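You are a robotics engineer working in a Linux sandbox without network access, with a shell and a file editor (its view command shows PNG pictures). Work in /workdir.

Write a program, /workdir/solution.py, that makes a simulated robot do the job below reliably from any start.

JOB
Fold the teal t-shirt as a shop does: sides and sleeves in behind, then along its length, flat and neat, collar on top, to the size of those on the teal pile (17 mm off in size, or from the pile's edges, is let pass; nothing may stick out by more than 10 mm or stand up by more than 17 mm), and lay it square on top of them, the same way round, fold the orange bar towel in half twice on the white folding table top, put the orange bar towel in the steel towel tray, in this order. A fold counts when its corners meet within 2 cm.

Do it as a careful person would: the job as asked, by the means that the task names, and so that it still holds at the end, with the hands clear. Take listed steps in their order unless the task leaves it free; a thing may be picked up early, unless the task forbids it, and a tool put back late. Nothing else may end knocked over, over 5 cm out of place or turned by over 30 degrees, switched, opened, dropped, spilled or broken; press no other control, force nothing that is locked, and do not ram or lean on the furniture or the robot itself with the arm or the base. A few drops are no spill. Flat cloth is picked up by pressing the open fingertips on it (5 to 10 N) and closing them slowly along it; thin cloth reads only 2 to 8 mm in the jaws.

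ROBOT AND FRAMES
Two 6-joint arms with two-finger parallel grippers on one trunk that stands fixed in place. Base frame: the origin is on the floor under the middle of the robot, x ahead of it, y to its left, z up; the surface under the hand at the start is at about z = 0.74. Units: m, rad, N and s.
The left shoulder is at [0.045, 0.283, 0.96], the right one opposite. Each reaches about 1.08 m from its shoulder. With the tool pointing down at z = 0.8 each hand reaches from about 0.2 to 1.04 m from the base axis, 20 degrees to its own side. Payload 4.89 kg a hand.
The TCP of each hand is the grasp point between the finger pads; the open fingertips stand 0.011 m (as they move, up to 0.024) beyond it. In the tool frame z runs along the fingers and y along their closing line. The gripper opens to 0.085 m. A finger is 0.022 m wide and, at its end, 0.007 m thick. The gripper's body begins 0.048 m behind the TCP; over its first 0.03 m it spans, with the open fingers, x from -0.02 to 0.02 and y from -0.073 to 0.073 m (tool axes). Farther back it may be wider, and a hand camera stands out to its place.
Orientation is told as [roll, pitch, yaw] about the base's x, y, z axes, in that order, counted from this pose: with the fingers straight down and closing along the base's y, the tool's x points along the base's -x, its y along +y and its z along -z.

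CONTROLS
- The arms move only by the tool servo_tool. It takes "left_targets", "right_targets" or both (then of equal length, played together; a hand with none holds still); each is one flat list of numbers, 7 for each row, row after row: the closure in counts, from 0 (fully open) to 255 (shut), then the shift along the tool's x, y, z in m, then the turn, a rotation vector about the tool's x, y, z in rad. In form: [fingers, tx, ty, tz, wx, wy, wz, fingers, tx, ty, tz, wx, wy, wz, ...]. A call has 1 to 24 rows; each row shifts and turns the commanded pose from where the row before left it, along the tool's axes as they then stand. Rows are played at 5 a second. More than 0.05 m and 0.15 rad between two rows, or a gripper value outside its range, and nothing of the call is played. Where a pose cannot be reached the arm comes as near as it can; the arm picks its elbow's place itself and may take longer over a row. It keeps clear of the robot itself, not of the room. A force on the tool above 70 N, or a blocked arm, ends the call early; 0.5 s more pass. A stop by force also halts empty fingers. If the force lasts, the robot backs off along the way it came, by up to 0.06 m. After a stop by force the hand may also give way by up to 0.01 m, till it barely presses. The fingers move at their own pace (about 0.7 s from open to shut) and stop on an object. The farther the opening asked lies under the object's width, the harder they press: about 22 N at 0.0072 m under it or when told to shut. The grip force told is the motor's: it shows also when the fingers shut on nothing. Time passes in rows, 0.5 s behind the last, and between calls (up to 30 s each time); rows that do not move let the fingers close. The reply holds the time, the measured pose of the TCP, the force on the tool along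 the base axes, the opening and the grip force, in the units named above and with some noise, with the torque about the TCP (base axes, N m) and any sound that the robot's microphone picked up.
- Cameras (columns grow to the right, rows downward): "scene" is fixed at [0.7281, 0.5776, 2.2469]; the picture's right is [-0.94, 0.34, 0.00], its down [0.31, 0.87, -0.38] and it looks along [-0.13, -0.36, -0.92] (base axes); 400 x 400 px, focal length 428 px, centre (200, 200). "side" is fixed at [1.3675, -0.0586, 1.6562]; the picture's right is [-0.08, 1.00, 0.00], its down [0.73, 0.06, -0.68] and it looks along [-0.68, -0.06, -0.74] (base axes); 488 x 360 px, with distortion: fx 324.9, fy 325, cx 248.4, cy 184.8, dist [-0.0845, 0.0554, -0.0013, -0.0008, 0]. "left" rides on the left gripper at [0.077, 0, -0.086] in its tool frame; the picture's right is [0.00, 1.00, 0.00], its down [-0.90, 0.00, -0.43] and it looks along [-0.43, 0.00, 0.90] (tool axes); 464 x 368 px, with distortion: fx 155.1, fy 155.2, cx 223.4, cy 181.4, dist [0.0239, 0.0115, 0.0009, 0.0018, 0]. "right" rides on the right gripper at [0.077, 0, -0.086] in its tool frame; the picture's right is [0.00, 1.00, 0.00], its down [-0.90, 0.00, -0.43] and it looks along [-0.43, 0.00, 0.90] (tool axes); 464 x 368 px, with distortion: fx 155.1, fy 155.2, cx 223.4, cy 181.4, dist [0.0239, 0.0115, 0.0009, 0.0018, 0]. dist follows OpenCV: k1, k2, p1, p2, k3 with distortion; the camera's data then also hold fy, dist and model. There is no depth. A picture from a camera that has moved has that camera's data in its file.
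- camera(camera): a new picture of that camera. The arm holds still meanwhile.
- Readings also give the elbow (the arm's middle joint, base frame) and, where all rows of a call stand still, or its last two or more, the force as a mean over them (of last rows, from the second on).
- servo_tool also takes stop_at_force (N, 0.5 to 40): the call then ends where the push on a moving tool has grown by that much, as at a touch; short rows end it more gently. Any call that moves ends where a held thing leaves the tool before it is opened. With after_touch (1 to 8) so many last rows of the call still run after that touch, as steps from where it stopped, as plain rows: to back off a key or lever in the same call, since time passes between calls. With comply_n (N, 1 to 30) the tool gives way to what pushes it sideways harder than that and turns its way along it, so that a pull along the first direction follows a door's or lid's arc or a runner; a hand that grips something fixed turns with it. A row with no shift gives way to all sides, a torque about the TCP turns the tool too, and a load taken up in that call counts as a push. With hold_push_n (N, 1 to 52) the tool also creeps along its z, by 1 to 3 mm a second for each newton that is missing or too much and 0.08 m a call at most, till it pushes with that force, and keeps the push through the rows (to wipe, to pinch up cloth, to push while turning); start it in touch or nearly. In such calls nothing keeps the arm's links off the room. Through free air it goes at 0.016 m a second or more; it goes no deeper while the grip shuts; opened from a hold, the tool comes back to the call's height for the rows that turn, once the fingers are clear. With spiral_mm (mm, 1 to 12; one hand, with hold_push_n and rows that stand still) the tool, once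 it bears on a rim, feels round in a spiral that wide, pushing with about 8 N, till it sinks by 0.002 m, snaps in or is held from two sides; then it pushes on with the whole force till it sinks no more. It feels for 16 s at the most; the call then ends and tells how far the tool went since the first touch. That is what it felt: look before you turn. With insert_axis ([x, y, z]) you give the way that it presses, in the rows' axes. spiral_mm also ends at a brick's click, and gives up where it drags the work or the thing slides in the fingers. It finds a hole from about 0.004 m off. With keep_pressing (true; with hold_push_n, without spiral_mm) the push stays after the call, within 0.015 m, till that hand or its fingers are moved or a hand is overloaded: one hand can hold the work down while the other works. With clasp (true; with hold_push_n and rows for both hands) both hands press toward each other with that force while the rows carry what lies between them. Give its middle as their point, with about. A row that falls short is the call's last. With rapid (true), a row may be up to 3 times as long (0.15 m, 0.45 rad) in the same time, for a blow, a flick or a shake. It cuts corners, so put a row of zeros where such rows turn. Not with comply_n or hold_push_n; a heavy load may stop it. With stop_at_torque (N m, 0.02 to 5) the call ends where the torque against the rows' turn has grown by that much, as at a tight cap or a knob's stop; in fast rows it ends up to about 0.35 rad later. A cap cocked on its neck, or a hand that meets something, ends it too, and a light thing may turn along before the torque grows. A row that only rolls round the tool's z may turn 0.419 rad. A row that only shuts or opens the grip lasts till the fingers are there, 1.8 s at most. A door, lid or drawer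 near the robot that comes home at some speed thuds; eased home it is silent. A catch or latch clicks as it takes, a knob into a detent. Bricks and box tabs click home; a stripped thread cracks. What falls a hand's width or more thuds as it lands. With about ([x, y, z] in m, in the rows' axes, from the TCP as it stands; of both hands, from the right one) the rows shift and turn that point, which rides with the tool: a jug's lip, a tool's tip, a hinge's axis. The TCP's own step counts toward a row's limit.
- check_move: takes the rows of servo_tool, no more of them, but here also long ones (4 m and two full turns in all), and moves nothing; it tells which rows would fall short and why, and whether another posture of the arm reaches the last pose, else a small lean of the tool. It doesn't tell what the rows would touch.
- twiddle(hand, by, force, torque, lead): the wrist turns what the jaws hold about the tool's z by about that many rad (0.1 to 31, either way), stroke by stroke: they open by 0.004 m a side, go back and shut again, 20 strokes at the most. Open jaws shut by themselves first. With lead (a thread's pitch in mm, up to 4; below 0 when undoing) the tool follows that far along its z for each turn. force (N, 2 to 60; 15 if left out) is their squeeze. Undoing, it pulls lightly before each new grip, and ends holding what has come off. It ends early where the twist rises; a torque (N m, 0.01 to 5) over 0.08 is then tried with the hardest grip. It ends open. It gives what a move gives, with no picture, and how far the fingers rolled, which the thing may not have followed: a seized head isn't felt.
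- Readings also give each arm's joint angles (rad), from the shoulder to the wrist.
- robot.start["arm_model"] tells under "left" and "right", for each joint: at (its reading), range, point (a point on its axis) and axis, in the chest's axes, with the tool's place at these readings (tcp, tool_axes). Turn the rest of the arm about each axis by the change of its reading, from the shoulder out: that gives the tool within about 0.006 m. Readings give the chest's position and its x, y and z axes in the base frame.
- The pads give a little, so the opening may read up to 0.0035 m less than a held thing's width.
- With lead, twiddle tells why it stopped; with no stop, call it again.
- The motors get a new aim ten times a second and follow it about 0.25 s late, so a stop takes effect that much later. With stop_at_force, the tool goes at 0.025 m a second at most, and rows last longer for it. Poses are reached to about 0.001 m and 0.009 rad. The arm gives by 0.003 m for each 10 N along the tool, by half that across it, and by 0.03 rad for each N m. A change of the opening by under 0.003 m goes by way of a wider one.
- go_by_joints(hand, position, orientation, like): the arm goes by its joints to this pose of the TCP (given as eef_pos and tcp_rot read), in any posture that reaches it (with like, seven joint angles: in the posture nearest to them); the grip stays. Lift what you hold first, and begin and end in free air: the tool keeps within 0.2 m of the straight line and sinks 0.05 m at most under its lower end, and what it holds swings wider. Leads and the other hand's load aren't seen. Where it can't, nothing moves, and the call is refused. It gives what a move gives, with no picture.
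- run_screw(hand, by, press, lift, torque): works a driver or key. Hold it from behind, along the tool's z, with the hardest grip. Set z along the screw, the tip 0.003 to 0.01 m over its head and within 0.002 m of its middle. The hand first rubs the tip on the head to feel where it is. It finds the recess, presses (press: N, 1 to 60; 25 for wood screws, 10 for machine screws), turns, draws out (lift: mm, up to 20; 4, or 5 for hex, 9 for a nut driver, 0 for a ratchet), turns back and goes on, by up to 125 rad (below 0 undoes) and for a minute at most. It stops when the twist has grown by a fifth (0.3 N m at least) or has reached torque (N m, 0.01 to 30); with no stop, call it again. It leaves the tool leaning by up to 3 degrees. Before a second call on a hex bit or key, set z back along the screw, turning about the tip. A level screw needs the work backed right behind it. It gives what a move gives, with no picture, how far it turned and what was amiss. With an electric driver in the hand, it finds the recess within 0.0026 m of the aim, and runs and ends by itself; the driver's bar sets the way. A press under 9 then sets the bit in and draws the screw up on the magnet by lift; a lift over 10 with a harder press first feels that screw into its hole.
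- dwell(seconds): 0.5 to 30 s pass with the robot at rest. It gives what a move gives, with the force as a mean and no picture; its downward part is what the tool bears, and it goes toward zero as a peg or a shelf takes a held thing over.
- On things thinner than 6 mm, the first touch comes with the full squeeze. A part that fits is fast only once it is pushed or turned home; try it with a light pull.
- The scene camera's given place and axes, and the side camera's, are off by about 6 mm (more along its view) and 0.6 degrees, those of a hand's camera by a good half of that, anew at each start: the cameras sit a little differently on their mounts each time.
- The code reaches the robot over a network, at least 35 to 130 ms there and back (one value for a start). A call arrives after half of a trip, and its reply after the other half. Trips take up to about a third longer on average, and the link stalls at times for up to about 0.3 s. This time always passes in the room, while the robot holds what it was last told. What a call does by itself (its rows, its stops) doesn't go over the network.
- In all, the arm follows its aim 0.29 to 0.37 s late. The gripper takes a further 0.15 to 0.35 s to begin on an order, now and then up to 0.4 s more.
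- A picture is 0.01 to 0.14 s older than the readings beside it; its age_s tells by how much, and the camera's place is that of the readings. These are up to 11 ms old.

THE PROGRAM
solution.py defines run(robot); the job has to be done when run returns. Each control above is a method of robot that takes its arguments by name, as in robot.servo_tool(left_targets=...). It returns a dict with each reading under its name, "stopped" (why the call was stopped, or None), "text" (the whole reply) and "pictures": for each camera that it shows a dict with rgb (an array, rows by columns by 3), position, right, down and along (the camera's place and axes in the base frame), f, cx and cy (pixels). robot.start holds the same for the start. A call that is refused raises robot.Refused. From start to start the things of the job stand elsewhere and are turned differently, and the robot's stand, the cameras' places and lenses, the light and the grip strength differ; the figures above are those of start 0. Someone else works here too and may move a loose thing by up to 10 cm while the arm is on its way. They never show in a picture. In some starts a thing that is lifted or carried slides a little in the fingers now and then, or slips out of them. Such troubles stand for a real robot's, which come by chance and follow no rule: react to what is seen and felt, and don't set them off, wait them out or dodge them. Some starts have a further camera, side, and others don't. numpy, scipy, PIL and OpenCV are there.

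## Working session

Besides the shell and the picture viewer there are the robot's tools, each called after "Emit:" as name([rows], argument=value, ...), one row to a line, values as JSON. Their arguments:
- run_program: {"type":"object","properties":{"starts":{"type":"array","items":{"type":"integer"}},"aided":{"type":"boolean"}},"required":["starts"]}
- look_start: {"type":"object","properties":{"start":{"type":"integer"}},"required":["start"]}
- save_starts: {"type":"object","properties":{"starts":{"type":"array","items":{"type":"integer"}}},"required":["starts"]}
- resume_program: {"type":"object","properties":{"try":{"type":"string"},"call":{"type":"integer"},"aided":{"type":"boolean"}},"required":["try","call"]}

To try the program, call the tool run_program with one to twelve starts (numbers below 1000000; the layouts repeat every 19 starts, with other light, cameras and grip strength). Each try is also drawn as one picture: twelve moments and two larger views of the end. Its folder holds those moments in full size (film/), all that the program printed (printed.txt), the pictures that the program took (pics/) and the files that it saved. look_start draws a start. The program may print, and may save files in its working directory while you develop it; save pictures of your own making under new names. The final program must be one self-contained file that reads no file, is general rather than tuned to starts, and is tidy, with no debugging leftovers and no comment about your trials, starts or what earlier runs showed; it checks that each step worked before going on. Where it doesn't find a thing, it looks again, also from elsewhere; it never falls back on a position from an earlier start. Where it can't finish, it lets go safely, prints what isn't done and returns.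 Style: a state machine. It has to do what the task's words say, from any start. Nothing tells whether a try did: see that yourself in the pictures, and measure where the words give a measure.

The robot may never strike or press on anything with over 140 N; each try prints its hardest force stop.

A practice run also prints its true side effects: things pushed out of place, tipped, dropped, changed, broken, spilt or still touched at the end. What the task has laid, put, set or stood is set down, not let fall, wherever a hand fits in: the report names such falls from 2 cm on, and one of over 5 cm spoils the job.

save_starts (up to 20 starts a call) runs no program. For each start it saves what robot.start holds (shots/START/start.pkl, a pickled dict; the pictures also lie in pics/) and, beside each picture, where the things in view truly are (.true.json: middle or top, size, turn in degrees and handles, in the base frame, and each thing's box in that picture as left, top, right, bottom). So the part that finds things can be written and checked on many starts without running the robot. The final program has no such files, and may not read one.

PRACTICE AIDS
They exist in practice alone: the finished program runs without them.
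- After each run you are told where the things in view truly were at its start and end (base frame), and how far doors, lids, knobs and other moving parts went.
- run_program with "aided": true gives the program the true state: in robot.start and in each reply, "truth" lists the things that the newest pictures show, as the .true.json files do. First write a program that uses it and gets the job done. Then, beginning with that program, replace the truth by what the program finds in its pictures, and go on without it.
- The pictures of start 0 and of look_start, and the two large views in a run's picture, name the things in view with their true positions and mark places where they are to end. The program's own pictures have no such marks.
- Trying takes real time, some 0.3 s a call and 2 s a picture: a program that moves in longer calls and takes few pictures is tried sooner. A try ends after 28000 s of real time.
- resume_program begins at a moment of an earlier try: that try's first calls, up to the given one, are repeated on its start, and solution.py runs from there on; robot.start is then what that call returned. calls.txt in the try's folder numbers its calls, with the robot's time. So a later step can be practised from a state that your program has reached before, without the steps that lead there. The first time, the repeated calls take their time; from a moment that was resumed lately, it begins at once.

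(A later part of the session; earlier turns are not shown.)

```bash
cd /workdir; cat dev/vision.py
```

```text
FLAT_SIDE = [(0, 0.1665), (0.261, 0.1665), (0.247, 0.202), (0.338, 0.259), (0.403, 0.148)]
FOLDED_SIDE = [(0, 0.0925), (0.425, 0.0925)]
NECK = [(0.436, 0.068), (0.448, 0.055), (0.436, 0.03), (0.432, 0)]
PILE_SHAPE = np.array([(-0.103, -0.079), (-0.086, -0.086), (0.069, -0.091), (0.087, -0.087), (0.107, -0.045), (0.096, 0),
                       (0.107, 0.052), (0.088, 0.089), (0.072, 0.092), (-0.087, 0.084), (-0.104, 0.076), (-0.11, 0)])
PILE_SIZE = np.array([0.229, 0.189])
PILE_TOP = 0.782
TOWEL_SIZE = np.array([0.336, 0.258])
TRAY_RIM = np.array([0.223, 0.183])
RIM_TOP = 0.76
FINGER_ROW = 203


def turning(angle):
    return np.array([direction(angle), leftward(direction(angle))]).T


def box_shape(size, middle=(0, 0)):
    return np.array([(1, -1), (1, 1), (-1, 1), (-1, -1)]) * size / 2 + middle


def shirt_shape(left, right):
    """The shirt's outline from the hem's middle, x toward the collar, given its left and right sides."""
    return np.vstack([np.array(right + NECK[:-1]) * (1, -1), (left + NECK)[::-1]])


def border_shapes(size, width):
    """Four bands along the sides of a box."""
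    return [box_shape(size + (width - size) * axis, sign * size / 2 * axis) for axis in np.eye(2) for sign in (1, -1)]


def project(picture, points):
    d = points - np.asarray(picture["position"])
    depth = np.maximum(d @ np.asarray(picture["along"]), 1e-3)
    x, y = d @ np.asarray(picture["right"]) / depth, d @ np.asarray(picture["down"]) / depth
    k1, k2, p1, p2, k3 = picture["dist"] if picture.get("dist") is not None else np.zeros(5)
    r2 = np.minimum(x * x + y * y, 9.0)
    gain = 1 + r2 * (k1 + r2 * (k2 + r2 * k3))
    x, y = x * gain + 2 * p1 * x * y + p2 * (r2 + 2 * x * x), y * gain + p1 * (r2 + 2 * y * y) + 2 * p2 * x * y
    return picture["f"] * x + picture["cx"] - 0.5, picture.get("fy", picture["f"]) * y + picture["cy"] - 0.5


class Place:
    """A point and a heading on the table."""

    def __init__(self, origin, angle):
        self.origin, self.angle = np.asarray(origin, float), angle
        self.along, self.across = turning(angle).T

    def point(self, along, across):
        return self.origin + along * self.along + across * self.across

    def to_base(self, points):
        return self.origin + points @ turning(self.angle).T

    def to_local(self, points):
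        return (points - self.origin) @ turning(self.angle)


class Blob:
    """The outline of a patch of colour, in the base frame."""

    def __init__(self, points, whole):
        moments = cv2.moments(points.astype(np.float32))
        self.points, self.whole, self.area = points, whole, moments["m00"]
        self.centre = np.array([moments["m10"], moments["m01"]]) / moments["m00"]


class TopView:
    """Hand pictures redrawn on a level plane, each point from the nearest camera, balanced so that the table is white."""

    def __init__(self, pictures, centre, half, z, pixel=0.001):
        self.corner, self.pixel = np.asarray(centre) - half, pixel
        xs, ys = (np.arange(0, 2 * h, pixel) for h in np.broadcast_to(half, 2))
        grid = np.stack(np.broadcast_arrays(xs[None] + self.corner[0], ys[:, None] + self.corner[1], z), -1)
        self.rgb, nearest = np.zeros(grid.shape, np.float32), np.full(grid.shape[:2], np.inf)
        for picture in pictures:
            u, v = (np.clip(c, -9, 9999).astype(np.float32) for c in project(picture, grid))
            seen = (u > 1) & (u < picture["rgb"].shape[1] - 2) & (v > 1) & (v < FINGER_ROW)
            rgb = cv2.remap(np.ascontiguousarray(picture["rgb"]), u, v, cv2.INTER_CUBIC).astype(np.float32)
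            sample = rgb[seen][::7] if seen.any() else np.ones((1, 3))
            darkest = sample.min(1)
            white = np.median(sample[darkest >= np.percentile(darkest, 75)], axis=0)
            distance = np.where(seen, np.linalg.norm(grid - picture["position"], axis=-1), np.inf)
            self.rgb[distance < nearest] = rgb[distance < nearest] / np.maximum(white, 1)
            nearest = np.minimum(nearest, distance)
        self.seen = np.isfinite(nearest)

    def area_of(self, polygon):
        corners = np.round((polygon - self.corner) / self.pixel).astype(np.int32)
        return cv2.fillPoly(np.zeros(self.seen.shape, np.uint8), [corners], 1) > 0

    def mask(self, colour):
        red, green, blue = np.moveaxis(self.rgb, -1, 0)
        more, less = (green, red) if colour == "teal" else (red, blue)
        tint = cv2.GaussianBlur((more - less) / (more + less + 0.08), (0, 0), 0.001 / self.pixel)
        strong = tint[tint > 0.17]
        if strong.size * self.pixel ** 2 < 0.002:
            return np.zeros(tint.shape, np.uint8)
        mask = tint > (0.32 if colour == "teal" else 0.4) * np.median(strong)
        return cv2.morphologyEx(mask.astype(np.uint8), cv2.MORPH_OPEN, np.ones((3, 3), np.uint8))

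    def blobs(self, colour, apart=None, within=None):
        """The patches of a colour that lie outside one polygon and inside another."""
        mask = self.mask(colour)
        if apart is not None:
            mask[self.area_of(apart)] = 0
        if within is not None:
            mask[~self.area_of(within)] = 0
        contours = cv2.findContours(mask, cv2.RETR_EXTERNAL, cv2.CHAIN_APPROX_NONE)[0]
        inside = cv2.erode(np.pad(self.seen[1:-1, 1:-1], 1).astype(np.uint8), np.ones((5, 5), np.uint8))
        return [Blob(self.corner + self.pixel * c[:, 0], inside[c[:, 0, 1], c[:, 0, 0]].all())
                for c in contours if cv2.contourArea(c) * self.pixel ** 2 > 0.006]

    def search(self, layers, angles):
        """Where polygons, moved and turned together, cover the most of their fields; and how well, from 0 to 1."""
        reach = int(max(np.linalg.norm(polygon, axis=1).max() for _, polygon in layers) / self.pixel) + 2
        best, place = 0.0, None
        for angle in angles:
            score = 0
            for field, polygon in layers:
                corners = np.round(16 * (polygon @ turning(angle).T / self.pixel + reach)).astype(np.int32)
                stencil = cv2.fillPoly(np.zeros((2 * reach + 1,) * 2, np.float32), [corners], 1, shift=4)
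                cover = cv2.filter2D(field.astype(np.float32), -1, stencil / stencil.sum(), borderType=cv2.BORDER_CONSTANT)
                score = score + np.log(np.maximum(cover, 0.02)) / len(layers)
            _, peak, _, at = cv2.minMaxLoc(score)
            if np.exp(peak) > best:
                best, place = np.exp(peak), Place(self.corner + self.pixel * np.array(at), angle)
        return place, best

    def find_pile(self, angles):
        """A teal box of the pile's size with a clear border; its heading is known but for a half turn."""
        teal = self.mask("teal")
        layers = [(teal, band) for band in border_shapes(PILE_SIZE - 0.045, 0.016)]
        layers += [(1 - teal, band) for band in border_shapes(PILE_SIZE + 0.008, 0.016)]
        place, score = self.search(layers, angles)
        return place if score > 0.7 else None

    def find_tray(self, angles):
        """The dark line of the tray's rim."""
        cloth = cv2.dilate(self.mask("teal") | self.mask("orange"), np.ones((3, 3), np.uint8))
        grey = np.where(self.seen, self.rgb.mean(-1), 0).astype(np.float32)
        dark = cv2.morphologyEx(grey, cv2.MORPH_BLACKHAT, np.ones((int(0.026 / self.pixel) | 1,) * 2, np.uint8))
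        dark = np.minimum(dark / 0.35, 1) * (1 - cloth) * self.seen
        place, score = self.search([(dark, band) for band in border_shapes(TRAY_RIM, 0.009)], angles)
        return place if score > 0.12 else None


class Fit(Place):
    """The place and heading at which a shape best matches outline points."""

    def __init__(self, points, shape, angle):
        sides = list(zip(shape, np.roll(shape, -1, 0)))
        runs = [np.linspace(a, b, int(np.linalg.norm(b - a) / 0.001) + 2) for a, b in sides]
        normals = np.vstack([np.tile(-leftward(unit(b - a)), (len(run), 1)) for (a, b), run in zip(sides, runs)])
        tree = cKDTree(np.vstack(runs))
        super().__init__(points.mean(0) - turning(angle) @ tree.data.mean(0), angle)
        for _ in range(25):
            self.local = self.to_local(points)
            distance, nearest = tree.query(self.local)
            normal = normals[nearest]
            miss = ((self.local - tree.data[nearest]) * normal).sum(1)
            weight = 1 / np.hypot(1, distance / 0.006)
            slopes = np.column_stack([normal, self.local[:, 0] * normal[:, 1] - self.local[:, 1] * normal[:, 0]])
            step = np.linalg.lstsq(slopes * weight[:, None], miss * weight, rcond=None)[0]
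            super().__init__(self.to_base(step[:2]), self.angle + step[2])
        self.points, self.error, self.worst = points, distance.mean(), np.percentile(distance, 99)

    def edge(self, axis, near, span):
        """The line through the outline where its coordinate axis is about near, over a span of the other one."""
        value, run = self.local[:, axis], self.local[:, 1 - axis]
        chosen = (np.abs(value - near) < 0.04) & (run > min(span)) & (run < max(span))
        if chosen.sum() < 10:
            raise Trouble("an edge is not where it should be")
        return np.poly1d(np.polyfit(run[chosen], value[chosen], 1))


def best_fit(points, shape, angles):
    return min((Fit(points, shape, angle) for angle in angles), key=lambda fit: fit.error)
```

```bash
cd /workdir; cat dev/job.py
```

```text
class Eyes:
    """Looks at the table with the hand cameras."""

    def __init__(self, arms):
        self.arms, self.overviews = arms, 0

    def overview(self):
        """The whole table, each time from other places."""
        x = (0.65, 0.57, 0.72)[self.overviews % 3]
        self.overviews += 1
        pictures = []
        for y in (0.45, 0.15):
            self.arms.go({hand: [pose((x, y * SIDE[hand]), 1.18, -SIDE[hand] * np.pi / 2, OPEN)] for hand in HANDS})
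            pictures += [self.arms.picture(hand) for hand in HANDS]
        self.arms.park()
        return TopView(pictures, (0.65, 0), np.array([0.47, 0.82]), 0.755, 0.004)

    def views(self, centre, z, height, half=0.34, pixel=0.001):
        """Two views with the hand turned by half a turn between them, so that the camera's mounting error cancels."""
        hand, views = hand_for(centre), []
        self.arms.park([other(hand)])
        for yaw in sorted((-np.pi / 2, np.pi / 2), key=lambda yaw: abs(yaw - self.arms.at[hand][YAW])):
            goal = pose(centre + direction(yaw) * (0.077 - 0.13 * height), z + height - 0.11, yaw, OPEN)
            while goal[0] > 0.5 and posture(hand, goal[None, :3], tool_axes(goal[None]))[1] < 0.02:
                goal[0] -= 0.01
            self.arms.go({hand: [self.arms.raised(hand), goal]})
            views.append(TopView([self.arms.picture(hand)], centre, half, z, pixel))
        return views

    def cloth(self, centre, colour, z, height, apart=None):
        """The outline of the cloth near centre, leaving out what lies in the polygon apart."""
        for _ in range(3):
            blobs = [min(view.blobs(colour, apart), key=lambda blob: np.linalg.norm(blob.centre - centre), default=None)
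                     for view in self.views(centre, z, height)]
            if not all(blobs):
                break
            centre = np.mean([blob.centre for blob in blobs], axis=0)
            if all(blob.whole for blob in blobs):
                return np.vstack([blob.points[::3] - blob.centre + centre for blob in blobs])
            height = min(height + 0.12, 0.56)
        raise Trouble(f"the {colour} cloth is not in view")

    def pile(self, near):
        """The pile's top shirt, heading toward its collar."""
        fits = []
        for view in self.views(near.origin, PILE_TOP - 0.01, 0.29, 0.27, 0.002):
            box = view.find_pile(near.angle + np.radians(np.arange(-30, 31, 6)))
            blobs = view.blobs("teal", within=box.to_base(box_shape(PILE_SIZE + 0.025))) if box else []
            if not blobs:
                raise Trouble("the pile is not in view")
            blob = max(blobs, key=lambda blob: blob.area)
            points = blob.centre + (blob.points - blob.centre) * np.sqrt(Blob(PILE_SHAPE, True).area / blob.area)
            fits.append(best_fit(points, PILE_SHAPE, (box.angle, box.angle + np.pi)))
        if abs(wrap(fits[0].angle - fits[1].angle)) > 0.15 or np.linalg.norm(fits[0].origin - fits[1].origin) > 0.025:
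            raise Trouble("two views of the pile disagree")
        return Place((fits[0].origin + fits[1].origin) / 2, heading(fits[0].along + fits[1].along))

    def tray(self, near):
        found = [view.find_tray(near.angle + np.radians(np.arange(-30, 31, 3)))
                 for view in self.views(near.origin, RIM_TOP - 0.005, 0.3, 0.27, 0.002)]
        if not all(found) or np.linalg.norm(found[0].origin - found[1].origin) > 0.025:
            raise Trouble("the tray is not in view")
        return Place((found[0].origin + found[1].origin) / 2, (found[0].angle + found[1].angle) / 2)


class Fingers:
    """What the hands do with cloth."""

    def __init__(self, arms):
        self.arms = arms

    def hover(self, spots, opening, lean=(0, 0)):
        """Brings the open hands over their spots, each a point and a yaw."""
        self.arms.go({hand: [self.arms.raised(hand), pose(xy, HOVER, yaw, opening, lean),
                             pose(xy, TABLE + 0.03, yaw, opening, lean, firm=1)] for hand, (xy, yaw) in spots.items()})

    def lower(self, hands, z):
        self.arms.go({hand: [self.arms.changed(hand, (z - self.arms.at[hand][2]) * UP)] for hand in hands}, step=0.011)

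    def gather(self, hands, push, drift=(0, 0)):
        """Closes the fingertips slowly along the cloth; the hand drifts by that share of a finger's way."""
        rows = {}
        for hand in hands:
            opening = self.arms.at[hand][WIDTH]
            widths = [opening] * 2 + list(np.linspace(opening, 0.016, 7)) + [0.016]
            shifts = [np.multiply(drift, opening - width) / 2 + (0.0004 * (row % 2), 0) for row, width in enumerate(widths)]
            rows[hand] = [self.arms.at[hand]] + [self.arms.changed(hand, np.append(shift, 0), width)
                                                 for shift, width in zip(shifts, widths)]
        self.arms.play(rows, hold_push_n=push)

    def shut(self, hands):
        """Shuts the fingers; those that stop on loose cloth before they squeeze take a second bite."""
        self.arms.play({hand: [self.arms.at[hand], self.arms.changed(hand, width=0)] for hand in hands})
        for _ in range(2):
            hands = [hand for hand in hands if self.arms.squeeze(hand) < 15]
            if hands:
                self.arms.play({hand: [self.arms.at[hand], self.arms.changed(hand, width=self.arms.width(hand) + 0.004),
                                       self.arms.changed(hand, width=0)] for hand in hands})

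    def pinch(self, hands, z, least, push=6, drift=(0, 0)):
        """Pinches up cloth that reads at least so thick; a hand that misses tries again with a wider opening."""
        above = {hand: self.arms.at[hand].copy() for hand in hands}
        for _ in range(3):
            self.lower(hands, z)
            self.gather(hands, push, drift)
            self.shut(hands)
            hands = [hand for hand in hands if self.arms.width(hand) < least]
            if not hands:
                return
            for hand in hands:
                above[hand][WIDTH] += 0.008
            self.arms.play({hand: [self.arms.at[hand], self.arms.changed(hand, 0.004 * UP, 0.015),
                                   self.arms.changed(hand, 0.025 * UP, 0.015), above[hand]] for hand in hands})
        raise Trouble("the fingers get no hold of the cloth")

    def carry(self, goals, step=0.033, most_lean=0.9):
        """Moves with cloth in the hands and makes sure that it is still there."""
        self.arms.go(goals, step, most_lean)
        if any(self.arms.width(hand) < 0.001 for hand in goals):
            raise Trouble("the cloth slipped out")

    def let_go(self, hands, width, drift=(0, 0)):
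        self.arms.play({hand: [self.arms.at[hand], self.arms.changed(hand, width=width)] for hand in hands})
        goals = {}
        for hand in hands:
            out = np.append(drift, 0) - 0.035 * tool_axes(self.arms.at[hand])[:, 2]
            goals[hand] = [self.arms.changed(hand, out), self.arms.changed(hand, out + 0.06 * UP)]
        self.arms.go(goals, step=0.025)

    def share_out(self, points, way, paths):
        """Gives each hand the point, and its path of (shift along way, height), that suits the two arms best."""
        yaw, options = closing_yaw(way), []
        for hands in (HANDS, HANDS[::-1]):
            spots = {hand: (xy, yaw) for hand, xy in zip(hands, points)}
            goals = {hand: [pose(xy + shift * way, TABLE + z, yaw, 0) for shift, z in path]
                     for hand, xy, path in zip(hands, points, paths)}
            down = Plan(self.arms.at, {hand: [pose(xy, HOVER, yaw, 0), pose(xy, TABLE, yaw, 0, firm=1)]
                                       for hand, xy in zip(hands, points)})
            travel = sum(np.linalg.norm(xy - self.arms.at[hand][:2]) for hand, xy in zip(hands, points))
            options.append((down.cost + Plan(down.end(), goals, 0.033).cost + 1e-3 * travel, spots, goals))
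        return min(options, key=lambda option: option[0])[1:]

    def pat(self, spots, opening, z, lift):
        """Presses the fingertips down to the height z at each hand's spots in turn."""
        z -= 0.013 * (opening / OPEN) ** 2
        self.arms.go({hand: [self.arms.raised(hand), pose(row[0][0], HOVER, row[0][1], opening)] for hand, row in spots.items()})
        self.arms.go({hand: [pose(xy, z + above, yaw, opening, firm=1) for xy, yaw in row
                             for above in (lift, lift, 0.012, 0.003, 0, 0, lift)] for hand, row in spots.items()})


class State(Enum):
    FIND_THINGS = auto()
    INSPECT_SHIRT = auto()
    FOLD_FIRST_SIDE = auto()
    FOLD_SECOND_SIDE = auto()
    PRESS_CREASES = auto()
    STACK_SHIRT = auto()
    NEATEN_STACK = auto()
    INSPECT_TOWEL = auto()
    SLIDE_TOWEL = auto()
    FOLD_TOWEL_ONCE = auto()
    FOLD_TOWEL_TWICE = auto()
    PUT_TOWEL_IN_TRAY = auto()
    CHECK_TRAY = auto()
    DONE = auto()


SIDE_GRIPS = (0.04, 0.385)
FIRST_CREASE = (0.092, 0.088)
STRIP_WIDTH = (0.185, 0.176)
SIDE_OPENING = 0.038
WAIST = 0.216
PRE_TURN = 0.8
MOST_LEAN = 0.7
TOWEL_RIDGE = 0.02


class Job:
    """The state machine: each state is the method of its name, and returns the next state."""

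    def __init__(self, robot):
        self.arms = Arms(robot)
        self.eyes, self.fingers = Eyes(self.arms), Fingers(self.arms)
        self.pile = self.tray = self.shirt = self.towel = self.near = self.far = None
        self.shirt_at = self.towel_at = None
        self.height, self.folded_side, self.pressed = 0.52, 0, False

    def find_things(self):
        view = self.eyes.overview()
        self.pile, self.tray = view.find_pile(np.radians(np.arange(-90, 90, 9))), view.find_tray(np.radians(np.arange(-90, 90, 4)))
        if not (self.pile and self.tray):
            raise Trouble("the pile or the tray is not in view")
        shirts, towels = view.blobs("teal", self.round_pile()), view.blobs("orange")
        if not (shirts and towels):
            raise Trouble("the shirt or the towel is not in view")
        self.shirt_at, self.towel_at = (max(blobs, key=lambda blob: blob.area).centre for blobs in (shirts, towels))
        self.near = hand_for(self.pile.origin)
        self.far = other(self.near)
        return State.INSPECT_SHIRT

    def round_pile(self):
        return self.pile.to_base(box_shape(PILE_SIZE + 0.035))

    def inspect_shirt(self):
        """Tells from the outline how far the shirt is folded."""
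        points = self.eyes.cloth(self.shirt_at, "teal", TABLE + 0.005, self.height, self.round_pile())
        angles = [self.shirt.angle] if self.shirt else np.arange(4) * np.pi / 2
        stages = [(State.FOLD_FIRST_SIDE, 0, FLAT_SIDE, FLAT_SIDE), (State.FOLD_SECOND_SIDE, 1, FOLDED_SIDE, FLAT_SIDE),
                  (State.FOLD_SECOND_SIDE, -1, FLAT_SIDE, FOLDED_SIDE), (State.PRESS_CREASES, 0, FOLDED_SIDE, FOLDED_SIDE)]
        fits = [best_fit(points, shirt_shape(left, right), angles) for _, _, left, right in stages]
        best = int(np.argmin([fit.error for fit in fits]))
        self.shirt, self.shirt_at = fits[best], points.mean(0)
        if self.shirt.error > 0.012:
            raise Trouble("the shirt lies in no known shape")
        state, self.folded_side = stages[best][:2]
        return State.STACK_SHIRT if state is State.PRESS_CREASES and self.pressed else state

    def fold_under(self, points, way, paths, opening, least):
        """Lifts the cloth at two points of the crease till the flap hangs, and lays it down over the flap."""
        self.arms.park()
        spots, goals = self.fingers.share_out(points, way, paths)
        self.fingers.hover(spots, opening)
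        self.fingers.pinch(HANDS, TABLE + 0.002, least)
        self.fingers.carry(goals)
        self.fingers.let_go(HANDS, 0.02, 0.01 * way)

    def fold_first_side(self):
        side = -np.sign(self.shirt.across @ (self.pile.origin - self.shirt.origin))
        way = side * self.shirt.across
        points = [self.shirt.point(along, side * across) for along, across in zip(SIDE_GRIPS, FIRST_CREASE)]
        path = [(-0.02, 0.08), (-0.09, 0.175), (0.06, 0.035), (0.09, 0.03)]
        self.fold_under(points, way, [path, path], SIDE_OPENING, 0.0024)
        self.shirt_at, self.height = self.shirt.point(0.22, side * 0.06), 0.42
        return State.INSPECT_SHIRT

    def fold_second_side(self):
        """Swings the second crease up about the first one, which stays where it is."""
        side, ridge = self.folded_side, SIDE_OPENING / 2
        edge = self.shirt.edge(1, side * FOLDED_SIDE[0][1], (0.03, 0.4))
        points = [self.shirt.point(along, edge(along) - side * width) for along, width in zip(SIDE_GRIPS, STRIP_WIDTH)]
        paths = [[(width - ridge) * direction(angle) - (width, 0) for angle in np.radians([22, 45, 68, 90])]
                 + [(-ridge - 0.02, 0.033), (-ridge + 0.002, 0.03)] for width in STRIP_WIDTH]
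        self.fold_under(points, -side * self.shirt.across, paths, SIDE_OPENING, 0.0024)
        self.shirt_at, self.height = self.shirt.point(0.22, 0), 0.3
        return State.INSPECT_SHIRT

    def press_creases(self):
        """Pats both long edges flat, so that they do not spring open while the shirt hangs."""
        self.arms.park()
        strip, spots = self.shirt, {}
        for hand in HANDS:
            side = SIDE[hand] * np.sign(strip.across[1])
            edge = strip.edge(1, side * FOLDED_SIDE[0][1], (0.03, 0.4))
            order = (0.07, 0.115, 0.24, 0.325, 0.37)[::int(SIDE[hand])]
            spots[hand] = [(strip.point(along, edge(along) - side * 0.008), closing_yaw(strip.along, -SIDE[hand] * np.pi / 2))
                           for along in order]
        self.fingers.pat(spots, OPEN, TABLE + 0.002, 0.04)
        self.pressed = True
        return State.INSPECT_SHIRT

    def stack_shirt(self):
        """Lifts the shirt by its waist, so that it hangs in half, and lays it on the pile, collar end first."""
        self.pile = pile = self.eyes.pile(self.pile)
        self.arms.park()
        strip, near, far = self.shirt, self.near, self.far
        across = {hand: 0.055 * SIDE[hand] * np.sign(strip.across[1]) for hand in HANDS}
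        yaws = {hand: closing_yaw(strip.along, -SIDE[hand] * np.pi / 2) for hand in HANDS}
        turn, grip, low = wrap(pile.angle - strip.angle), 0.025 - PILE_SIZE[0] / 2, PILE_TOP + 0.035
        pull = unit(pile.point(grip, across[near]) - pile.origin)

        def held(short, back, z):
            twist = PRE_TURN * short * np.sign(across[near])
            place = Place(pile.point(grip, across[near]) - short * pull, pile.angle + twist)
            return {hand: pose(place.point(back, across[hand] - across[near]), z, yaws[hand] + turn + twist, 0) for hand in HANDS}

        def reachable(poses):
            return Plan(poses, {hand: [poses[hand]] * 4 for hand in HANDS}, most_lean=MOST_LEAN).shortfall() < 0.002

        short = next((short for short in np.arange(0, 0.2, 0.01) if reachable(held(short, 0, low))), None)
        if short is None:
            raise Trouble("the pile is out of reach")
        spots = {hand: (strip.point(WAIST, across[hand]), yaws[hand]) for hand in HANDS}
        self.fingers.hover(spots, 0.05)
        self.fingers.pinch(HANDS, TABLE + 0.005, 0.0045)
        self.fingers.carry({hand: [pose(xy, TABLE + 0.29, yaw, 0), held(short, 0.225, PILE_TOP + 0.25)[hand]]
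                            for hand, (xy, yaw) in spots.items()})
        self.fingers.carry({hand: [held(short, 0.02, low + 0.005)[hand], held(short, 0, low)[hand]] for hand in HANDS},
                           0.025, MOST_LEAN + 0.05)
        if short:
            self.fingers.let_go([far], 0.025)
            self.arms.go({far: [self.arms.changed(far, (-0.1, 0.15 * SIDE[far], 0.03))]})
            self.fingers.carry({near: [held(0, 0, low)[near]]}, 0.015)
        self.fingers.let_go([near] if short else HANDS, 0.025, -0.01 * pile.along)
        return State.NEATEN_STACK

    def neaten_stack(self):
        return State.INSPECT_TOWEL

    def inspect_towel(self):
        """Tells from the outline how far the towel is folded."""
        points = self.eyes.cloth(self.towel_at, "orange", TABLE + 0.003, self.height)
        stages = [(State.FOLD_TOWEL_ONCE, (1, 1)), (State.FOLD_TOWEL_TWICE, (1, 0.5)), (State.PUT_TOWEL_IN_TRAY, (0.5, 0.5))]
        fits = [best_fit(points, box_shape(TOWEL_SIZE * share), np.radians([0, 45, 90, -45])) for _, share in stages]
        best = int(np.argmin([fit.error for fit in fits]))
        self.towel, self.towel_at = fits[best], fits[best].origin
        if self.towel.error > 0.012:
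            raise Trouble("the towel lies in no known shape")
        if best == 0 and np.linalg.norm(self.towel_at - self.folding_place()) > 0.05:
            return State.SLIDE_TOWEL
        return stages[best][0]

    def folding_place(self):
        return np.array([0.63, 0.08 * SIDE[self.far]])

    def slide_towel(self):
        """Draws the flat towel over the table to where both hands reach it."""
        hand, shift = hand_for(self.towel_at), self.folding_place() - self.towel_at
        xy, yaw = self.towel_at + 0.105 * unit(shift), closing_yaw(leftward(shift))
        self.fingers.hover({hand: (xy, yaw)}, OPEN)
        self.fingers.lower([hand], TABLE - 0.007)
        self.arms.play({hand: [self.arms.at[hand]] * 6}, hold_push_n=4)
        self.arms.go({hand: [self.arms.changed(hand, np.append(shift, 0))]}, step=0.025, hold_push_n=4)
        self.towel_at = self.folding_place()
        return State.INSPECT_TOWEL

    def fold_towel_once(self):
        way = self.towel.across * np.sign(self.towel.across[1]) * SIDE[self.near]
        path = [(0, 0.08), (-0.06, 0.145), (0.06, 0.04), (0.09, 0.03)]
        self.fold_under([self.towel.point(along, 0) for along in (-0.145, 0.145)], way, [path, path], 0.045, 0.0012)
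        self.towel_at, self.height = self.towel.origin + 0.035 * way, 0.28
        return State.INSPECT_TOWEL

    def fold_towel_twice(self):
        """One hand pinches both layers at the first crease and raises a ridge across the middle, which the other takes."""
        self.arms.park()
        towel, near, far = self.towel, self.near, self.far
        way = -towel.along * np.sign(towel.along[0])
        crease = towel.across * np.sign(towel.across[1]) * SIDE[near]
        spots = {hand: (towel.origin + crease * across, closing_yaw(way, -SIDE[hand] * np.pi / 2))
                 for hand, across in ((near, TOWEL_SIZE[1] / 4 - 0.01), (far, 0.02 - TOWEL_SIZE[1] / 4))}
        self.fingers.hover(spots, 0.05)
        self.fingers.pinch([near], TABLE + 0.003, 0.0012, push=5)
        self.fingers.carry({near: [self.arms.changed(near, TOWEL_RIDGE * UP)]}, 0.011)
        self.fingers.lower([far], TABLE + TOWEL_RIDGE - 0.008)
        self.fingers.shut([far])
        if self.arms.width(far) < 0.001:
            self.arms.play({far: [self.arms.at[far], self.arms.changed(far, 0.01 * UP, 0.04), self.arms.changed(far, 0.01 * UP, 0.04)]})
            self.fingers.pinch([far], TABLE + 0.003, 0.0012, push=4)
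        path = [(0, 0.06), (0, 0.1), (-0.07, 0.185), (0.08, 0.04), (0.11, 0.03)]
        self.fingers.carry({hand: [pose(xy + shift * way, TABLE + z, yaw, 0) for shift, z in path] for hand, (xy, yaw) in spots.items()})
        self.fingers.let_go(HANDS, 0.025, 0.01 * way)
        self.towel_at, self.height = towel.origin + 0.05 * way, 0.25
        return State.INSPECT_TOWEL

    def put_towel_in_tray(self):
        """Takes the towel by its last crease, so that it hangs folded, and lays it in the tray, loose end first."""
        hand, towel = self.near, self.towel
        self.tray = tray = self.eyes.tray(self.tray)
        way = -towel.along * np.sign(towel.along[0])
        yaw = closing_yaw(way, SIDE[hand] * np.pi / 2)
        self.fingers.hover({hand: (towel.origin + way * (TOWEL_SIZE[0] / 4 - 0.014), yaw)}, 0.052, 0.1 * way)
        self.fingers.pinch([hand], TABLE + 0.007, 0.003, push=4, drift=-way)
        xy = self.arms.at[hand][:2]
        self.fingers.carry({hand: [pose(xy - back * way, TABLE + z, yaw, 0) for back, z in ((0, 0.045), (0.02, 0.08), (0.06, 0.19))]}, 0.025)
        turn = wrap(tray.angle - towel.angle, np.pi)
        if abs(yaw + turn) > 2.3:
            turn -= np.pi * np.sign(turn)
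        way = turning(turn) @ way
        path = [(-0.14, 0.19), (-0.14, 0.145), (-0.08, 0.135), (0.03, 0.04), (0.055, 0.025)]
        goals = [pose(tray.origin + shift * way, TABLE + z, yaw + turn, 0) for shift, z in path]
        self.fingers.carry({hand: goals[:1]})
        self.fingers.carry({hand: goals[1:]}, 0.025)
        self.fingers.let_go([hand], 0.035)
        return State.CHECK_TRAY

    def check_tray(self):
        self.eyes.cloth(self.tray.origin, "orange", TABLE + 0.01, 0.25)
        self.arms.park()
        return State.DONE
```

```bash
cd /workdir; for f in log.py x1.py build.py lg.sh vw.py dry.py dryall.sh; do echo "=== $f"; cat dev/$f; done
```

```text
=== log.py


import time
T0 = time.time()
LOG = open("log.txt", "w")
V = {}
PICS = [0]


def note(*a):
    print(*a, file=LOG, flush=True)


def show(A, tag, hands=HANDS):
    r = A.reply
    note("  ", tag, "t=%.1f real=%.0f" % (r["time"], time.time() - T0), r["stopped"] or "", *["| %s %s w%.1f f%.0f Fz%.1f" % (h[0], np.round(A.measured(h)[:6], 3).tolist(), 1000 * A.width(h), r[h + "_grip_force"], A.push(h)) for h in hands])


def truth(A, name):
    for o in A.reply.get("truth") or []:
        if o["name"] == name: note("   TRUTH", name[:6], o["centre"], o.get("corners", o.get("yaw")), o.get("top_z", ""))


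def spy(cls, name, after=None, before=None):
    real = getattr(cls, name)

    def wrapped(self, *a, **k):
        if before: before(self, *a, **k)
        out = real(self, *a, **k)
        if after: after(self, out, *a, **k)
        return out
    setattr(cls, name, wrapped)


def counted(self, out, camera):
    PICS[0] += 1


def play_note(self, out, paths, **k):
    if not out: show(self, "CUT " + self.reply["text"][:200].replace("\n", " "))


spy(Arms, "picture", counted)
spy(Arms, "play", play_note)
spy(Fingers, "gather", lambda s, o, hands, *a, **k: show(s.arms, "gathered", hands))
spy(Fingers, "shut", lambda s, o, hands: show(s.arms, "shut", hands))
spy(Fingers, "carry", lambda s, o, goals, *a: show(s.arms, "carried", list(goals)))
spy(Fingers, "pat", lambda s, o, spots, *a: show(s.arms, "patted", list(spots)))
spy(Eyes, "cloth", lambda s, o, centre, colour, *a: (note("   pics", PICS[0] - 2, PICS[0] - 1), truth(s.arms, "teal t-shirt" if colour == "teal" else "orange bar towel")))
spy(Eyes, "pile", lambda s, o, *a: (note("   pile", o.origin.round(4), "%.1f" % np.degrees(o.angle)), truth(s.arms, "folded teal t-shirt")))
spy(Eyes, "tray", lambda s, o, *a: (note("   tray", o.origin.round(4), "%.1f" % np.degrees(o.angle)), truth(s.arms, "steel towel tray")))


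def fit_note(f):
    note("   fit", f.origin.round(4), "%.1f err %.4f %.4f" % (np.degrees(f.angle), f.error, f.worst), "extent", f.local.min(0).round(3), f.local.max(0).round(3))


spy(Job, "inspect_shirt", lambda s, o: fit_note(s.shirt))
spy(Job, "inspect_towel", lambda s, o: fit_note(s.towel))
=== x1.py


def hover_pics(self, out, spots, *a):
    if len(spots) == 2 and V.get("hoverpics"):
        note("   hoverpics", PICS[0])
        for h in spots: self.arms.picture(h)


def over_pics(self, out, goals, *a):
    if all(self.arms.at[h][2] > 0.92 for h in goals) and V.get("overpics"):
        note("   overpics", PICS[0])
        for h in goals: self.arms.picture(h)


spy(Fingers, "hover", hover_pics)
spy(Fingers, "carry", over_pics)


class Dev(Job):
    def press_creases(self):
        if V["iron"]: return super().press_creases()
        self.pressed = True
        return State.STACK_SHIRT

    def neaten_stack(self):
        A, pile, h = self.arms, self.pile, self.near
        pts = pile.to_local(self.eyes.cloth(pile.origin, "teal", 0.795, 0.28))
        note("   stack", pts.min(0).round(3), pts.max(0).round(3))
        end = np.percentile(pts[:, 0], 5)
        body = pts[(pts[:, 0] < end + 0.06) & (pts[:, 0] > end + 0.02), 1]; mid = (body.min() + body.max()) / 2
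        across = closing_yaw(pile.across); along = closing_yaw(pile.along, -SIDE[h] * np.pi / 2)
        z = V["z"]
        rows = {"end": (0.044, [(pile.point(end + 0.012, mid + t), across) for t in (-0.055, -0.033, 0.033, 0.055, 0)]),
                "end3": (0.044, [(pile.point(end + 0.012, mid + t), across) for t in (-0.056, 0, 0.056)]),
                "ridge": (0.044, [(pile.point(end + 0.036, mid + t), across) for t in (-0.055, 0, 0.055)]),
                "sides": (0.06, [(pile.point(s, mid + t), along) for s, t in ((-0.02, -0.075), (0.06, -0.075), (0.06, 0.075), (-0.02, 0.075))]),
                "middle": (0.07, [(pile.point(s, mid), across) for s in (-0.04, 0.0, 0.04, 0.085)])}
        for name in V["pats"]:
            opening, spots = rows[name]
            self.fingers.pat({h: spots}, opening, z, 0.045); note("   PAT", name); truth(A, "teal t-shirt")
        xy = pile.point(end + 0.015, mid)
        A.go({h: [pose(xy, 0.83, across, 0.044), pose(xy, z + 0.01, across, 0.044), pose(xy, z - 0.0035, across, 0.044)] + [pose(xy, z - 0.0035, across, 0.044)] * 2}); show(A, "force", [h])
        pts = pile.to_local(self.eyes.cloth(pile.origin, "teal", 0.795, 0.28))
        note("   stack", pts.min(0).round(3), pts.max(0).round(3)); truth(A, "folded teal t-shirt")
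        self.height = 0.38
        return State.INSPECT_TOWEL if V.get("towel", 1) else State.DONE


def run(robot):
    V.update(VARIANTS[robot.start["left_eef_pos"][0]]); note(V)
    globals().update({k: v for k, v in V.items() if k.isupper()})
    job, state = Dev(robot), State.FIND_THINGS
    robot_hook = getattr(robot, "hook", None) if type(robot).__name__ == "Mock" else None
    for _ in range(20):
        if state is State.DONE: break
        note(state.name, "t=%.1f" % job.arms.reply["time"])
        try:
            new = getattr(job, state.name.lower())()
            if robot_hook: robot_hook(state.name, job)
            state = new
        except Trouble as e:
            show(job.arms, "TROUBLE %s" % e); print("TROUBLE", state.name, e)
            job.arms.go({h: [job.arms.changed(h, width=0.03), job.arms.changed(h, 0.05 * UP, 0.03)] for h in HANDS})
            job.arms.park()
            break
=== build.py
import sys,pickle
# usage: build.py exp.py "{start:variant,...}"
V=eval(sys.argv[2])
K={pickle.load(open(f'shots/{s}/start.pkl','rb'))['left_eef_pos'][0]:v for s,v in V.items()}
assert len(K)==len(V)
open('solution.py','w').write(''.join(open(f).read() for f in ['dev/motion.py','dev/vision.py','dev/job.py','dev/log.py',sys.argv[1]])+'\n\nVARIANTS = %r\n'%K)
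print(list(V))
=== lg.sh
#!/bin/bash
# usage: lg.sh RUN START : compact log
sed -e 's/\[[^]]*\] w/w/g' -e 's/ real=[0-9]*//' runs/$1_start$2/log.txt | grep -v "gathered\|pics \|TRUTH folded\|TRUTH steel" | cut -c1-${3:-170}
=== vw.py
"""vw.py RUN starts what [out]: what = list of (STATE, k[, j]) -> k-th look logged in that state; drawn from above"""
import sys,glob,re; sys.path.insert(0,'dev')
from tmpl import *
def looks(run,s):
    L=open(f'runs/{run}_start{s}/log.txt').read().split('\n'); F=[f for f in sorted(glob.glob(f'runs/{run}_start{s}/pics/*.png')) if '/000_' not in f]
    out=[]; prev=state=None
    for i,l in enumerate(L):
        if re.match(r'^[A-Z_]+ t=',l): prev,state=state,l.split()[0]
        if l.strip().startswith('pics'):
            a,b=map(int,l.split()[1:3]); fit=next((x for x in L[i+1:i+3] if x.strip().startswith('fit')),None)
            if fit: m=re.match(r'\s*fit \[(.*?)\] (\S+)',fit); fit=(np.array(m[1].split(),float),np.radians(float(m[2])))
            out.append(dict(state=state,prev=prev,files=(F[a],F[b]),fit=fit))
    return out
def tile(run,s,name,k,j=0,res=0.001):
    T=truth(s%19); LL=[l for l in looks(run,s) if l['state']==name or (l['prev']==name and l['state'].startswith('INSPECT'))]
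    if name.startswith(('NEATEN','CHECK')): LL=[l for l in LL if l['state']==name]
    size={'NEATEN_STACK':(0.15,0.13),'CHECK_STACK':(0.15,0.13),'CHECK_TRAY':(0.15,0.13),'FOLD_TOWEL_TWICE':(0.12,0.1),'FOLD_TOWEL_ONCE':(0.19,0.1),'SLIDE_TOWEL':(0.19,0.16),'FOLD_FIRST_SIDE':(0.25,0.28),'FIND_THINGS':(0.25,0.28)}.get(name,(0.25,0.13))
    try: l=LL[k]
    except IndexError: return np.zeros((len(np.arange(size[0],-size[0],-res)),len(np.arange(-size[1],size[1],res)),3),np.uint8)
    box=None; z=0.745
    if 'STACK' in name and name!='STACK_SHIRT': p=T['folded teal t-shirt']; c=p['centre'][:2]; a=np.radians(p['yaw']+90); box=(0.1145,0.0945); z=0.796
    elif name=='CHECK_TRAY': p=T['towel tray']; c=p['top'][:2]; a=np.radians(p['yaw'])
    elif l['fit'] is None: c=np.array(load(l['files'][0])['position'][:2]); a=0
    else:
        c,a=l['fit']
        if 'TOWEL' not in name: c=c+0.22*np.array([np.cos(a),np.sin(a)])
    u=np.array([np.cos(a),np.sin(a)])
    im,ok=warp(load(l['files'][j]),np.array(c),u,-size[0],size[0],size[1],z,res); im=np.ascontiguousarray(im.clip(0,255).astype(np.uint8))
    if box:
        q=lambda s,t:(int((t+size[1])/res),int((size[0]-s)/res)); cv2.rectangle(im,q(box[0],-box[1]),q(-box[0],box[1]),(255,0,0),1)
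    cv2.putText(im,str(s),(4,16),0,0.6,(255,0,0),2); return im
if __name__=='__main__':
    run=sys.argv[1]; S=eval(sys.argv[2]); rows=[]; per=int(sys.argv[4]) if len(sys.argv)>4 else 6
    for w in sys.argv[3].split(','):
        p=w.split(':'); ims=[tile(run,s,p[0],int(p[1]) if len(p)>1 else 0,int(p[2]) if len(p)>2 else 0,float(p[3]) if len(p)>3 else 0.001) for s in S]
        while len(ims)%per: ims.append(ims[0]*0)
        rows+=[np.hstack(ims[i:i+per]) for i in range(0,len(ims),per)]
    W=max(r.shape[1] for r in rows); save('dev/o.png',np.vstack([np.pad(r,((0,0),(0,W-r.shape[1]),(0,0))) for r in rows]))
=== dry.py
"""dry run with drawn cameras and scripted cloth"""
import sys; sys.path.insert(0,'dev')
import mock; from mock import *
G=runpy.run_path('solution.py'); G=G['run'].__globals__
P=G['Place']; ss=G['shirt_shape']; bs=G['box_shape']; F,D=G['FLAT_SIDE'],G['FOLDED_SIDE']
class Mock(mock.Mock):
    def __init__(s,n):
        super().__init__(n); T=s.T
        C=np.array(T['teal t-shirt']['corners'])[:,:2]; hem=C[2:].mean(0)
        s.shirt=P(hem,M.heading(C[:2].mean(0)-hem)); s.shape=ss(F,F); s.z=0.742
        o=T['folded teal t-shirt']; s.pile=P(o['centre'][:2],np.radians(o['yaw']+90))
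        o=T['towel tray']; s.tray=P(o['top'][:2],np.radians(o['yaw']))
        s.towel=P(T['orange bar towel']['centre'][:2],0.1); s.tsize=G['TOWEL_SIZE'].copy()
        s.sg=-np.sign(s.shirt.across@(s.pile.origin-hem))
    def hook(s,name,job):
        if name=='FOLD_FIRST_SIDE': s.shirt=P(s.shirt.point(0,0.1*s.sg),s.shirt.angle); s.shape=ss(*[D,F][::int(s.sg)])
        if name=='FOLD_SECOND_SIDE': s.shape=ss(D,D)
        if name=='STACK_SHIRT': s.shirt=s.pile; s.shape=G['PILE_SHAPE']*1.04; s.z=0.795
        if name=='SLIDE_TOWEL': s.towel=P(job.towel_at,0.15)
        if name=='FOLD_TOWEL_ONCE': s.towel=P(job.towel_at,0.15); s.tsize[1]/=2
        if name=='FOLD_TOWEL_TWICE': s.towel=P(job.towel_at,0.15); s.tsize[0]/=2
        if name=='PUT_TOWEL_IN_TRAY': s.towel=s.tray
    def camera(s,camera):
        r=s.reply(); p=dict(s.start['pictures'][camera]); R=s.R[camera]
        p.update(position=s.p[camera]+R@(0.077,0,-0.086),right=R[:,1],down=R@(-0.903,0,-0.43),along=R@(-0.43,0,0.903),dist=None)
        im=np.full((368,464,3),205,np.uint8)
        def px(poly,z):
            u,v=G['project'](p,np.column_stack([poly,np.full(len(poly),z)])); return [np.round(np.clip(np.stack([u,v],1),-3000,3000)*16).astype(np.int32)]
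        def dense(poly): return np.vstack([np.linspace(a,b,12) for a,b in zip(poly,np.roll(poly,-1,0))])
        def fill(poly,z,c):
            if np.linalg.norm(poly.mean(0)-p['position'][:2])<2.2*(p['position'][2]-z): cv2.fillPoly(im,px(dense(poly),z),c,cv2.LINE_AA,4)
        fill(s.tray.to_base(bs(G['TRAY_RIM']+0.01)),0.755,(60,60,65)); fill(s.tray.to_base(bs(G['TRAY_RIM']-0.01)),0.755,(170,170,180))
        fill(s.pile.to_base(G['PILE_SHAPE']),0.772,(35,95,110)); fill(s.shirt.to_base(s.shape),s.z,(50,115,130)); fill(s.towel.to_base(bs(s.tsize)),0.743,(190,110,60))
        p['rgb']=im; r['pictures'][camera]=p; s.t+=0.3
        return r
    def reply(s):
        r=super().reply()
        for h in M.HANDS: r[h+'_grip_force']=22
        return r
if __name__=='__main__':
  for n in eval(sys.argv[1]):
    m=Mock(n); t=time.process_time(); G['run'](m); print('START',n,'calls',m.calls,'sim %.0f cpu %.0f'%(m.t,time.process_time()-t))
=== dryall.sh
#!/bin/bash
# dry-runs solution.py for two lists of starts in parallel
for k in 0 1; do (d=/tmp/dry$k; mkdir -p $d; cd $d; ln -sfn /workdir/dev dev; ln -sfn /workdir/shots shots; cp /workdir/solution.py .; OMP_NUM_THREADS=1 OPENBLAS_NUM_THREADS=1 python dev/dry.py "($1)[$k::2]" > out.txt 2>&1) & done; wait; cat /tmp/dry0/out.txt /tmp/dry1/out.txt
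```

```bash
cd /workdir; python dev/vw.py 010 "[0,2,3,5,6,7,9,10,13,14,16,18]" NEATEN_STACK:0,NEATEN_STACK:1 6; ls runs | tail -15; ls runs/010_start0; cat dev/tmpl.py; cat dev/util.py; cat dev/mock.py
```

```text
009_start199
009_start200
009_start201
010_start0
010_start10
010_start13
010_start14
010_start16
010_start18
010_start2
010_start3
010_start5
010_start6
010_start7
010_start9
calls.txt
film
film.png
log.txt
pics
printed.txt
solution.py
import sys; sys.path.insert(0,'dev')
from util import *
def truth(s):
    T={}
    for c in ('side','scene','left','right'):
        for o in json.load(open(f'shots/{s}/pics/000_{c}.true.json'))['things']:
            k=o['name']
            if k=='folded teal t-shirt' and o['centre'][2]<0.76: k='low'
            T[k]=o
    import os
    if os.path.exists(f'/workdir/runs/009_start{190+s%19}/truth.json'): T={**json.load(open(f'/workdir/runs/009_start{190+s%19}/truth.json')),**T}
    return T
def warp(p,org,u,s0,s1,w,z,res):
    v=np.array([u[1],-u[0]])
    S,Tt=np.meshgrid(np.arange(s1,s0,-res),np.arange(-w,w,res),indexing='ij')
    P=np.concatenate([org+S[...,None]*u+Tt[...,None]*v,np.full(S.shape+(1,),z)],-1)
    a,b=project(p,P); a=np.nan_to_num(a,nan=-10).astype(np.float32); b=np.nan_to_num(b,nan=-10).astype(np.float32)
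    im=cv2.remap(p['rgb'],a-0.5,b-0.5,cv2.INTER_CUBIC).astype(float)
    ok=(a>2)&(a<462)&(b>2)&(b<208)
    return im,ok
if __name__=='__main__':
    acc=0;n=0;acc2=0;n2=0
    for s in range(19):
        T=truth(s); d=pickle.load(open(f'shots/{s}/start.pkl','rb'))
        C=np.array(T['teal t-shirt']['corners'])[:,:2]; hem=C[2:].mean(0); u=C[:2].mean(0)-hem; u/=np.linalg.norm(u)
        for h in('left','right'):
            im,ok=warp(d['pictures'][h],hem,u,-0.03,0.48,0.29,0.742,0.0006)
            acc=acc+im*ok[...,None]; n=n+ok[...,None]
        if 'folded teal t-shirt' in T:
            p=T['folded teal t-shirt']; a=np.radians(p['yaw']-90); pu=-np.array([np.cos(a),np.sin(a)])
            for h in('left','right'):
                if abs(d[h+'_eef_pos'][1]-p['centre'][1])>0.3: continue
                im,ok=warp(d['pictures'][h],np.array(p['centre'][:2]),pu,-0.255,0.255,0.16,0.776,0.0006)
                acc2=acc2+im*ok[...,None]; n2=n2+ok[...,None]
    A=(acc/np.maximum(n,1)).astype(np.uint8); B=(acc2/np.maximum(n2,1)).astype(np.uint8)
    f=A.astype(float); m=((f[...,1]-f[...,0])/(f[...,1]+f[...,0]+1)>0.13).astype(np.uint8)
    m=cv2.morphologyEx(m,cv2.MORPH_OPEN,np.ones((3,3)))
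    c=max(cv2.findContours(m,cv2.RETR_EXTERNAL,cv2.CHAIN_APPROX_NONE)[0],key=cv2.contourArea)
    ap=cv2.approxPolyDP(c,2.5,True)[:,0]
    print(np.round(np.c_[0.48-ap[:,1]*0.0006,-0.29+ap[:,0]*0.0006],4))
    H=min(A.shape[0],B.shape[0])
    save('dev/o.png',np.hstack([grid(A,-0.48,-0.29,0.0006)[:H],grid(B,-0.255,-0.16,0.0006)[:H]]))
import numpy as np, cv2, pickle, json
def project(p, P):
    d=P-np.asarray(p['position'])
    x=d@np.asarray(p['right']); y=d@np.asarray(p['down']); z=d@np.asarray(p['along'])
    z=np.where(z>1e-3,z,np.nan)
    x=x/z;y=y/z
    if p.get('dist') is not None:
        k1,k2,p1,p2,k3=p['dist']; r2=x*x+y*y
        g=1+k1*r2+k2*r2*r2+k3*r2**3
        x,y=x*g+2*p1*x*y+p2*(r2+2*x*x), y*g+p1*(r2+2*y*y)+2*p2*x*y
    return p['f']*x+p['cx'], p.get('fy',p['f'])*y+p['cy']
def ortho(p,x0,x1,y0,y1,z=0.742,res=0.001):
    # rows: x increasing downward ; cols: y increasing to right
    xs=np.arange(x0,x1,res); ys=np.arange(y0,y1,res)
    X,Y=np.meshgrid(xs,ys,indexing='ij')
    u,v=project(p,np.stack([X,Y,np.full_like(X,z)],-1))
    u=np.nan_to_num(u,nan=-10); v=np.nan_to_num(v,nan=-10)
    return cv2.remap(p['rgb'],(u-0.5).astype(np.float32),(v-0.5).astype(np.float32),cv2.INTER_CUBIC)
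def grid(im,x0,y0,res=0.001,step=0.05):
    im=im.copy()
    H,W=im.shape[:2]
    ov=im.copy()
    for k in range(int(np.ceil(x0/step)),int((x0+H*res)/step)+1):
        r=int(round((k*step-x0)/res)); cv2.line(ov,(0,r),(W,r),(255,0,0),1); cv2.putText(im,f'{k*step:.2f}',(2,r-2),0,0.35,(255,0,0),1);cv2.putText(ov,f'{k*step:.2f}',(2,r-2),0,0.35,(255,0,0),1)
    for k in range(int(np.ceil(y0/step)),int((y0+W*res)/step)+1):
        c=int(round((k*step-y0)/res)); cv2.line(ov,(c,0),(c,H),(255,0,0),1); cv2.putText(im,f'{k*step:.2f}',(c+2,10),0,0.35,(255,0,0),1);cv2.putText(ov,f'{k*step:.2f}',(c+2,10),0,0.35,(255,0,0),1)
    return cv2.addWeighted(im,0.75,ov,0.25,0)
def load(png):
    p=json.load(open(png[:-4]+'.json')); p['rgb']=cv2.imread(png)[...,::-1].copy(); return p
def save(name,im): cv2.imwrite(name,np.ascontiguousarray(im[...,::-1]))
"""kinematic mock: flat drawing of things, no cloth physics; checks rows and code paths"""
import sys,pickle,json,runpy,time; sys.path.insert(0,'dev')
import numpy as np, cv2
from scipy.spatial.transform import Rotation as Rot
import motion as M
class Refused(Exception): pass
class Mock:
    Refused=Refused
    def __init__(s,n):
        s.start=pickle.load(open(f'shots/{n}/start.pkl','rb'))
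        from tmpl import truth
        s.T=truth(n); s.start['truth']=list(s.T.values()); s.t=0
        s.p={h:np.array(s.start[h+'_eef_pos']) for h in M.HANDS}; s.R={h:M.TOOL_DOWN.copy() for h in M.HANDS}; s.g={h:0 for h in M.HANDS}; s.calls=0
    def reply(s):
        r=dict(time=s.t,stopped=None,text='',pictures={},truth=[])
        for h in M.HANDS:
            r[h+'_eef_pos']=s.p[h].tolist(); r[h+'_tcp_rot']=Rot.from_matrix(s.R[h]@M.TOOL_DOWN).as_euler('xyz').tolist()
            r[h+'_grip_width']=max(0.005,0.085*(1-s.g[h]/255)); r[h+'_grip_force']=0; r[h+'_wrist_force']=[0,0,0]
        return r
    def servo_tool(s,left_targets=None,right_targets=None,**o):
        rows={h:np.reshape(v,(-1,7)) for h,v in zip(M.HANDS,(left_targets,right_targets)) if v is not None}
        n=len(next(iter(rows.values()))); assert 1<=n<=24 and all(len(v)==n for v in rows.values())
        for i in range(n):
            for h,v in rows.items():
                r=v[i]
                if np.linalg.norm(r[1:4])>0.05 or np.linalg.norm(r[4:])>0.15: raise Refused(f'row {i} {r}')
                s.p[h]=s.p[h]+s.R[h]@r[1:4]; s.R[h]=s.R[h]@Rot.from_rotvec(r[4:]).as_matrix(); s.g[h]=r[0]
            P={h:M.posture(h,(s.p[h]+M.TIP*s.R[h][:,2])[None],s.R[h][None]) for h in M.HANDS}
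            g=M.gaps(P['left'][0],P['right'][0]).min()
            if g<0.033 or min(P[h][1][0] for h in M.HANDS)<0.006: print('MOCK tight',g,[P[h][1] for h in M.HANDS])
        s.t+=0.2*n+0.5; s.calls+=1
        return s.reply()
    def dwell(s,seconds): s.t+=seconds; return s.reply()
    def camera(s,camera):
        r=s.reply(); r['pictures'][camera]=s.start['pictures'].get(camera); return r
```

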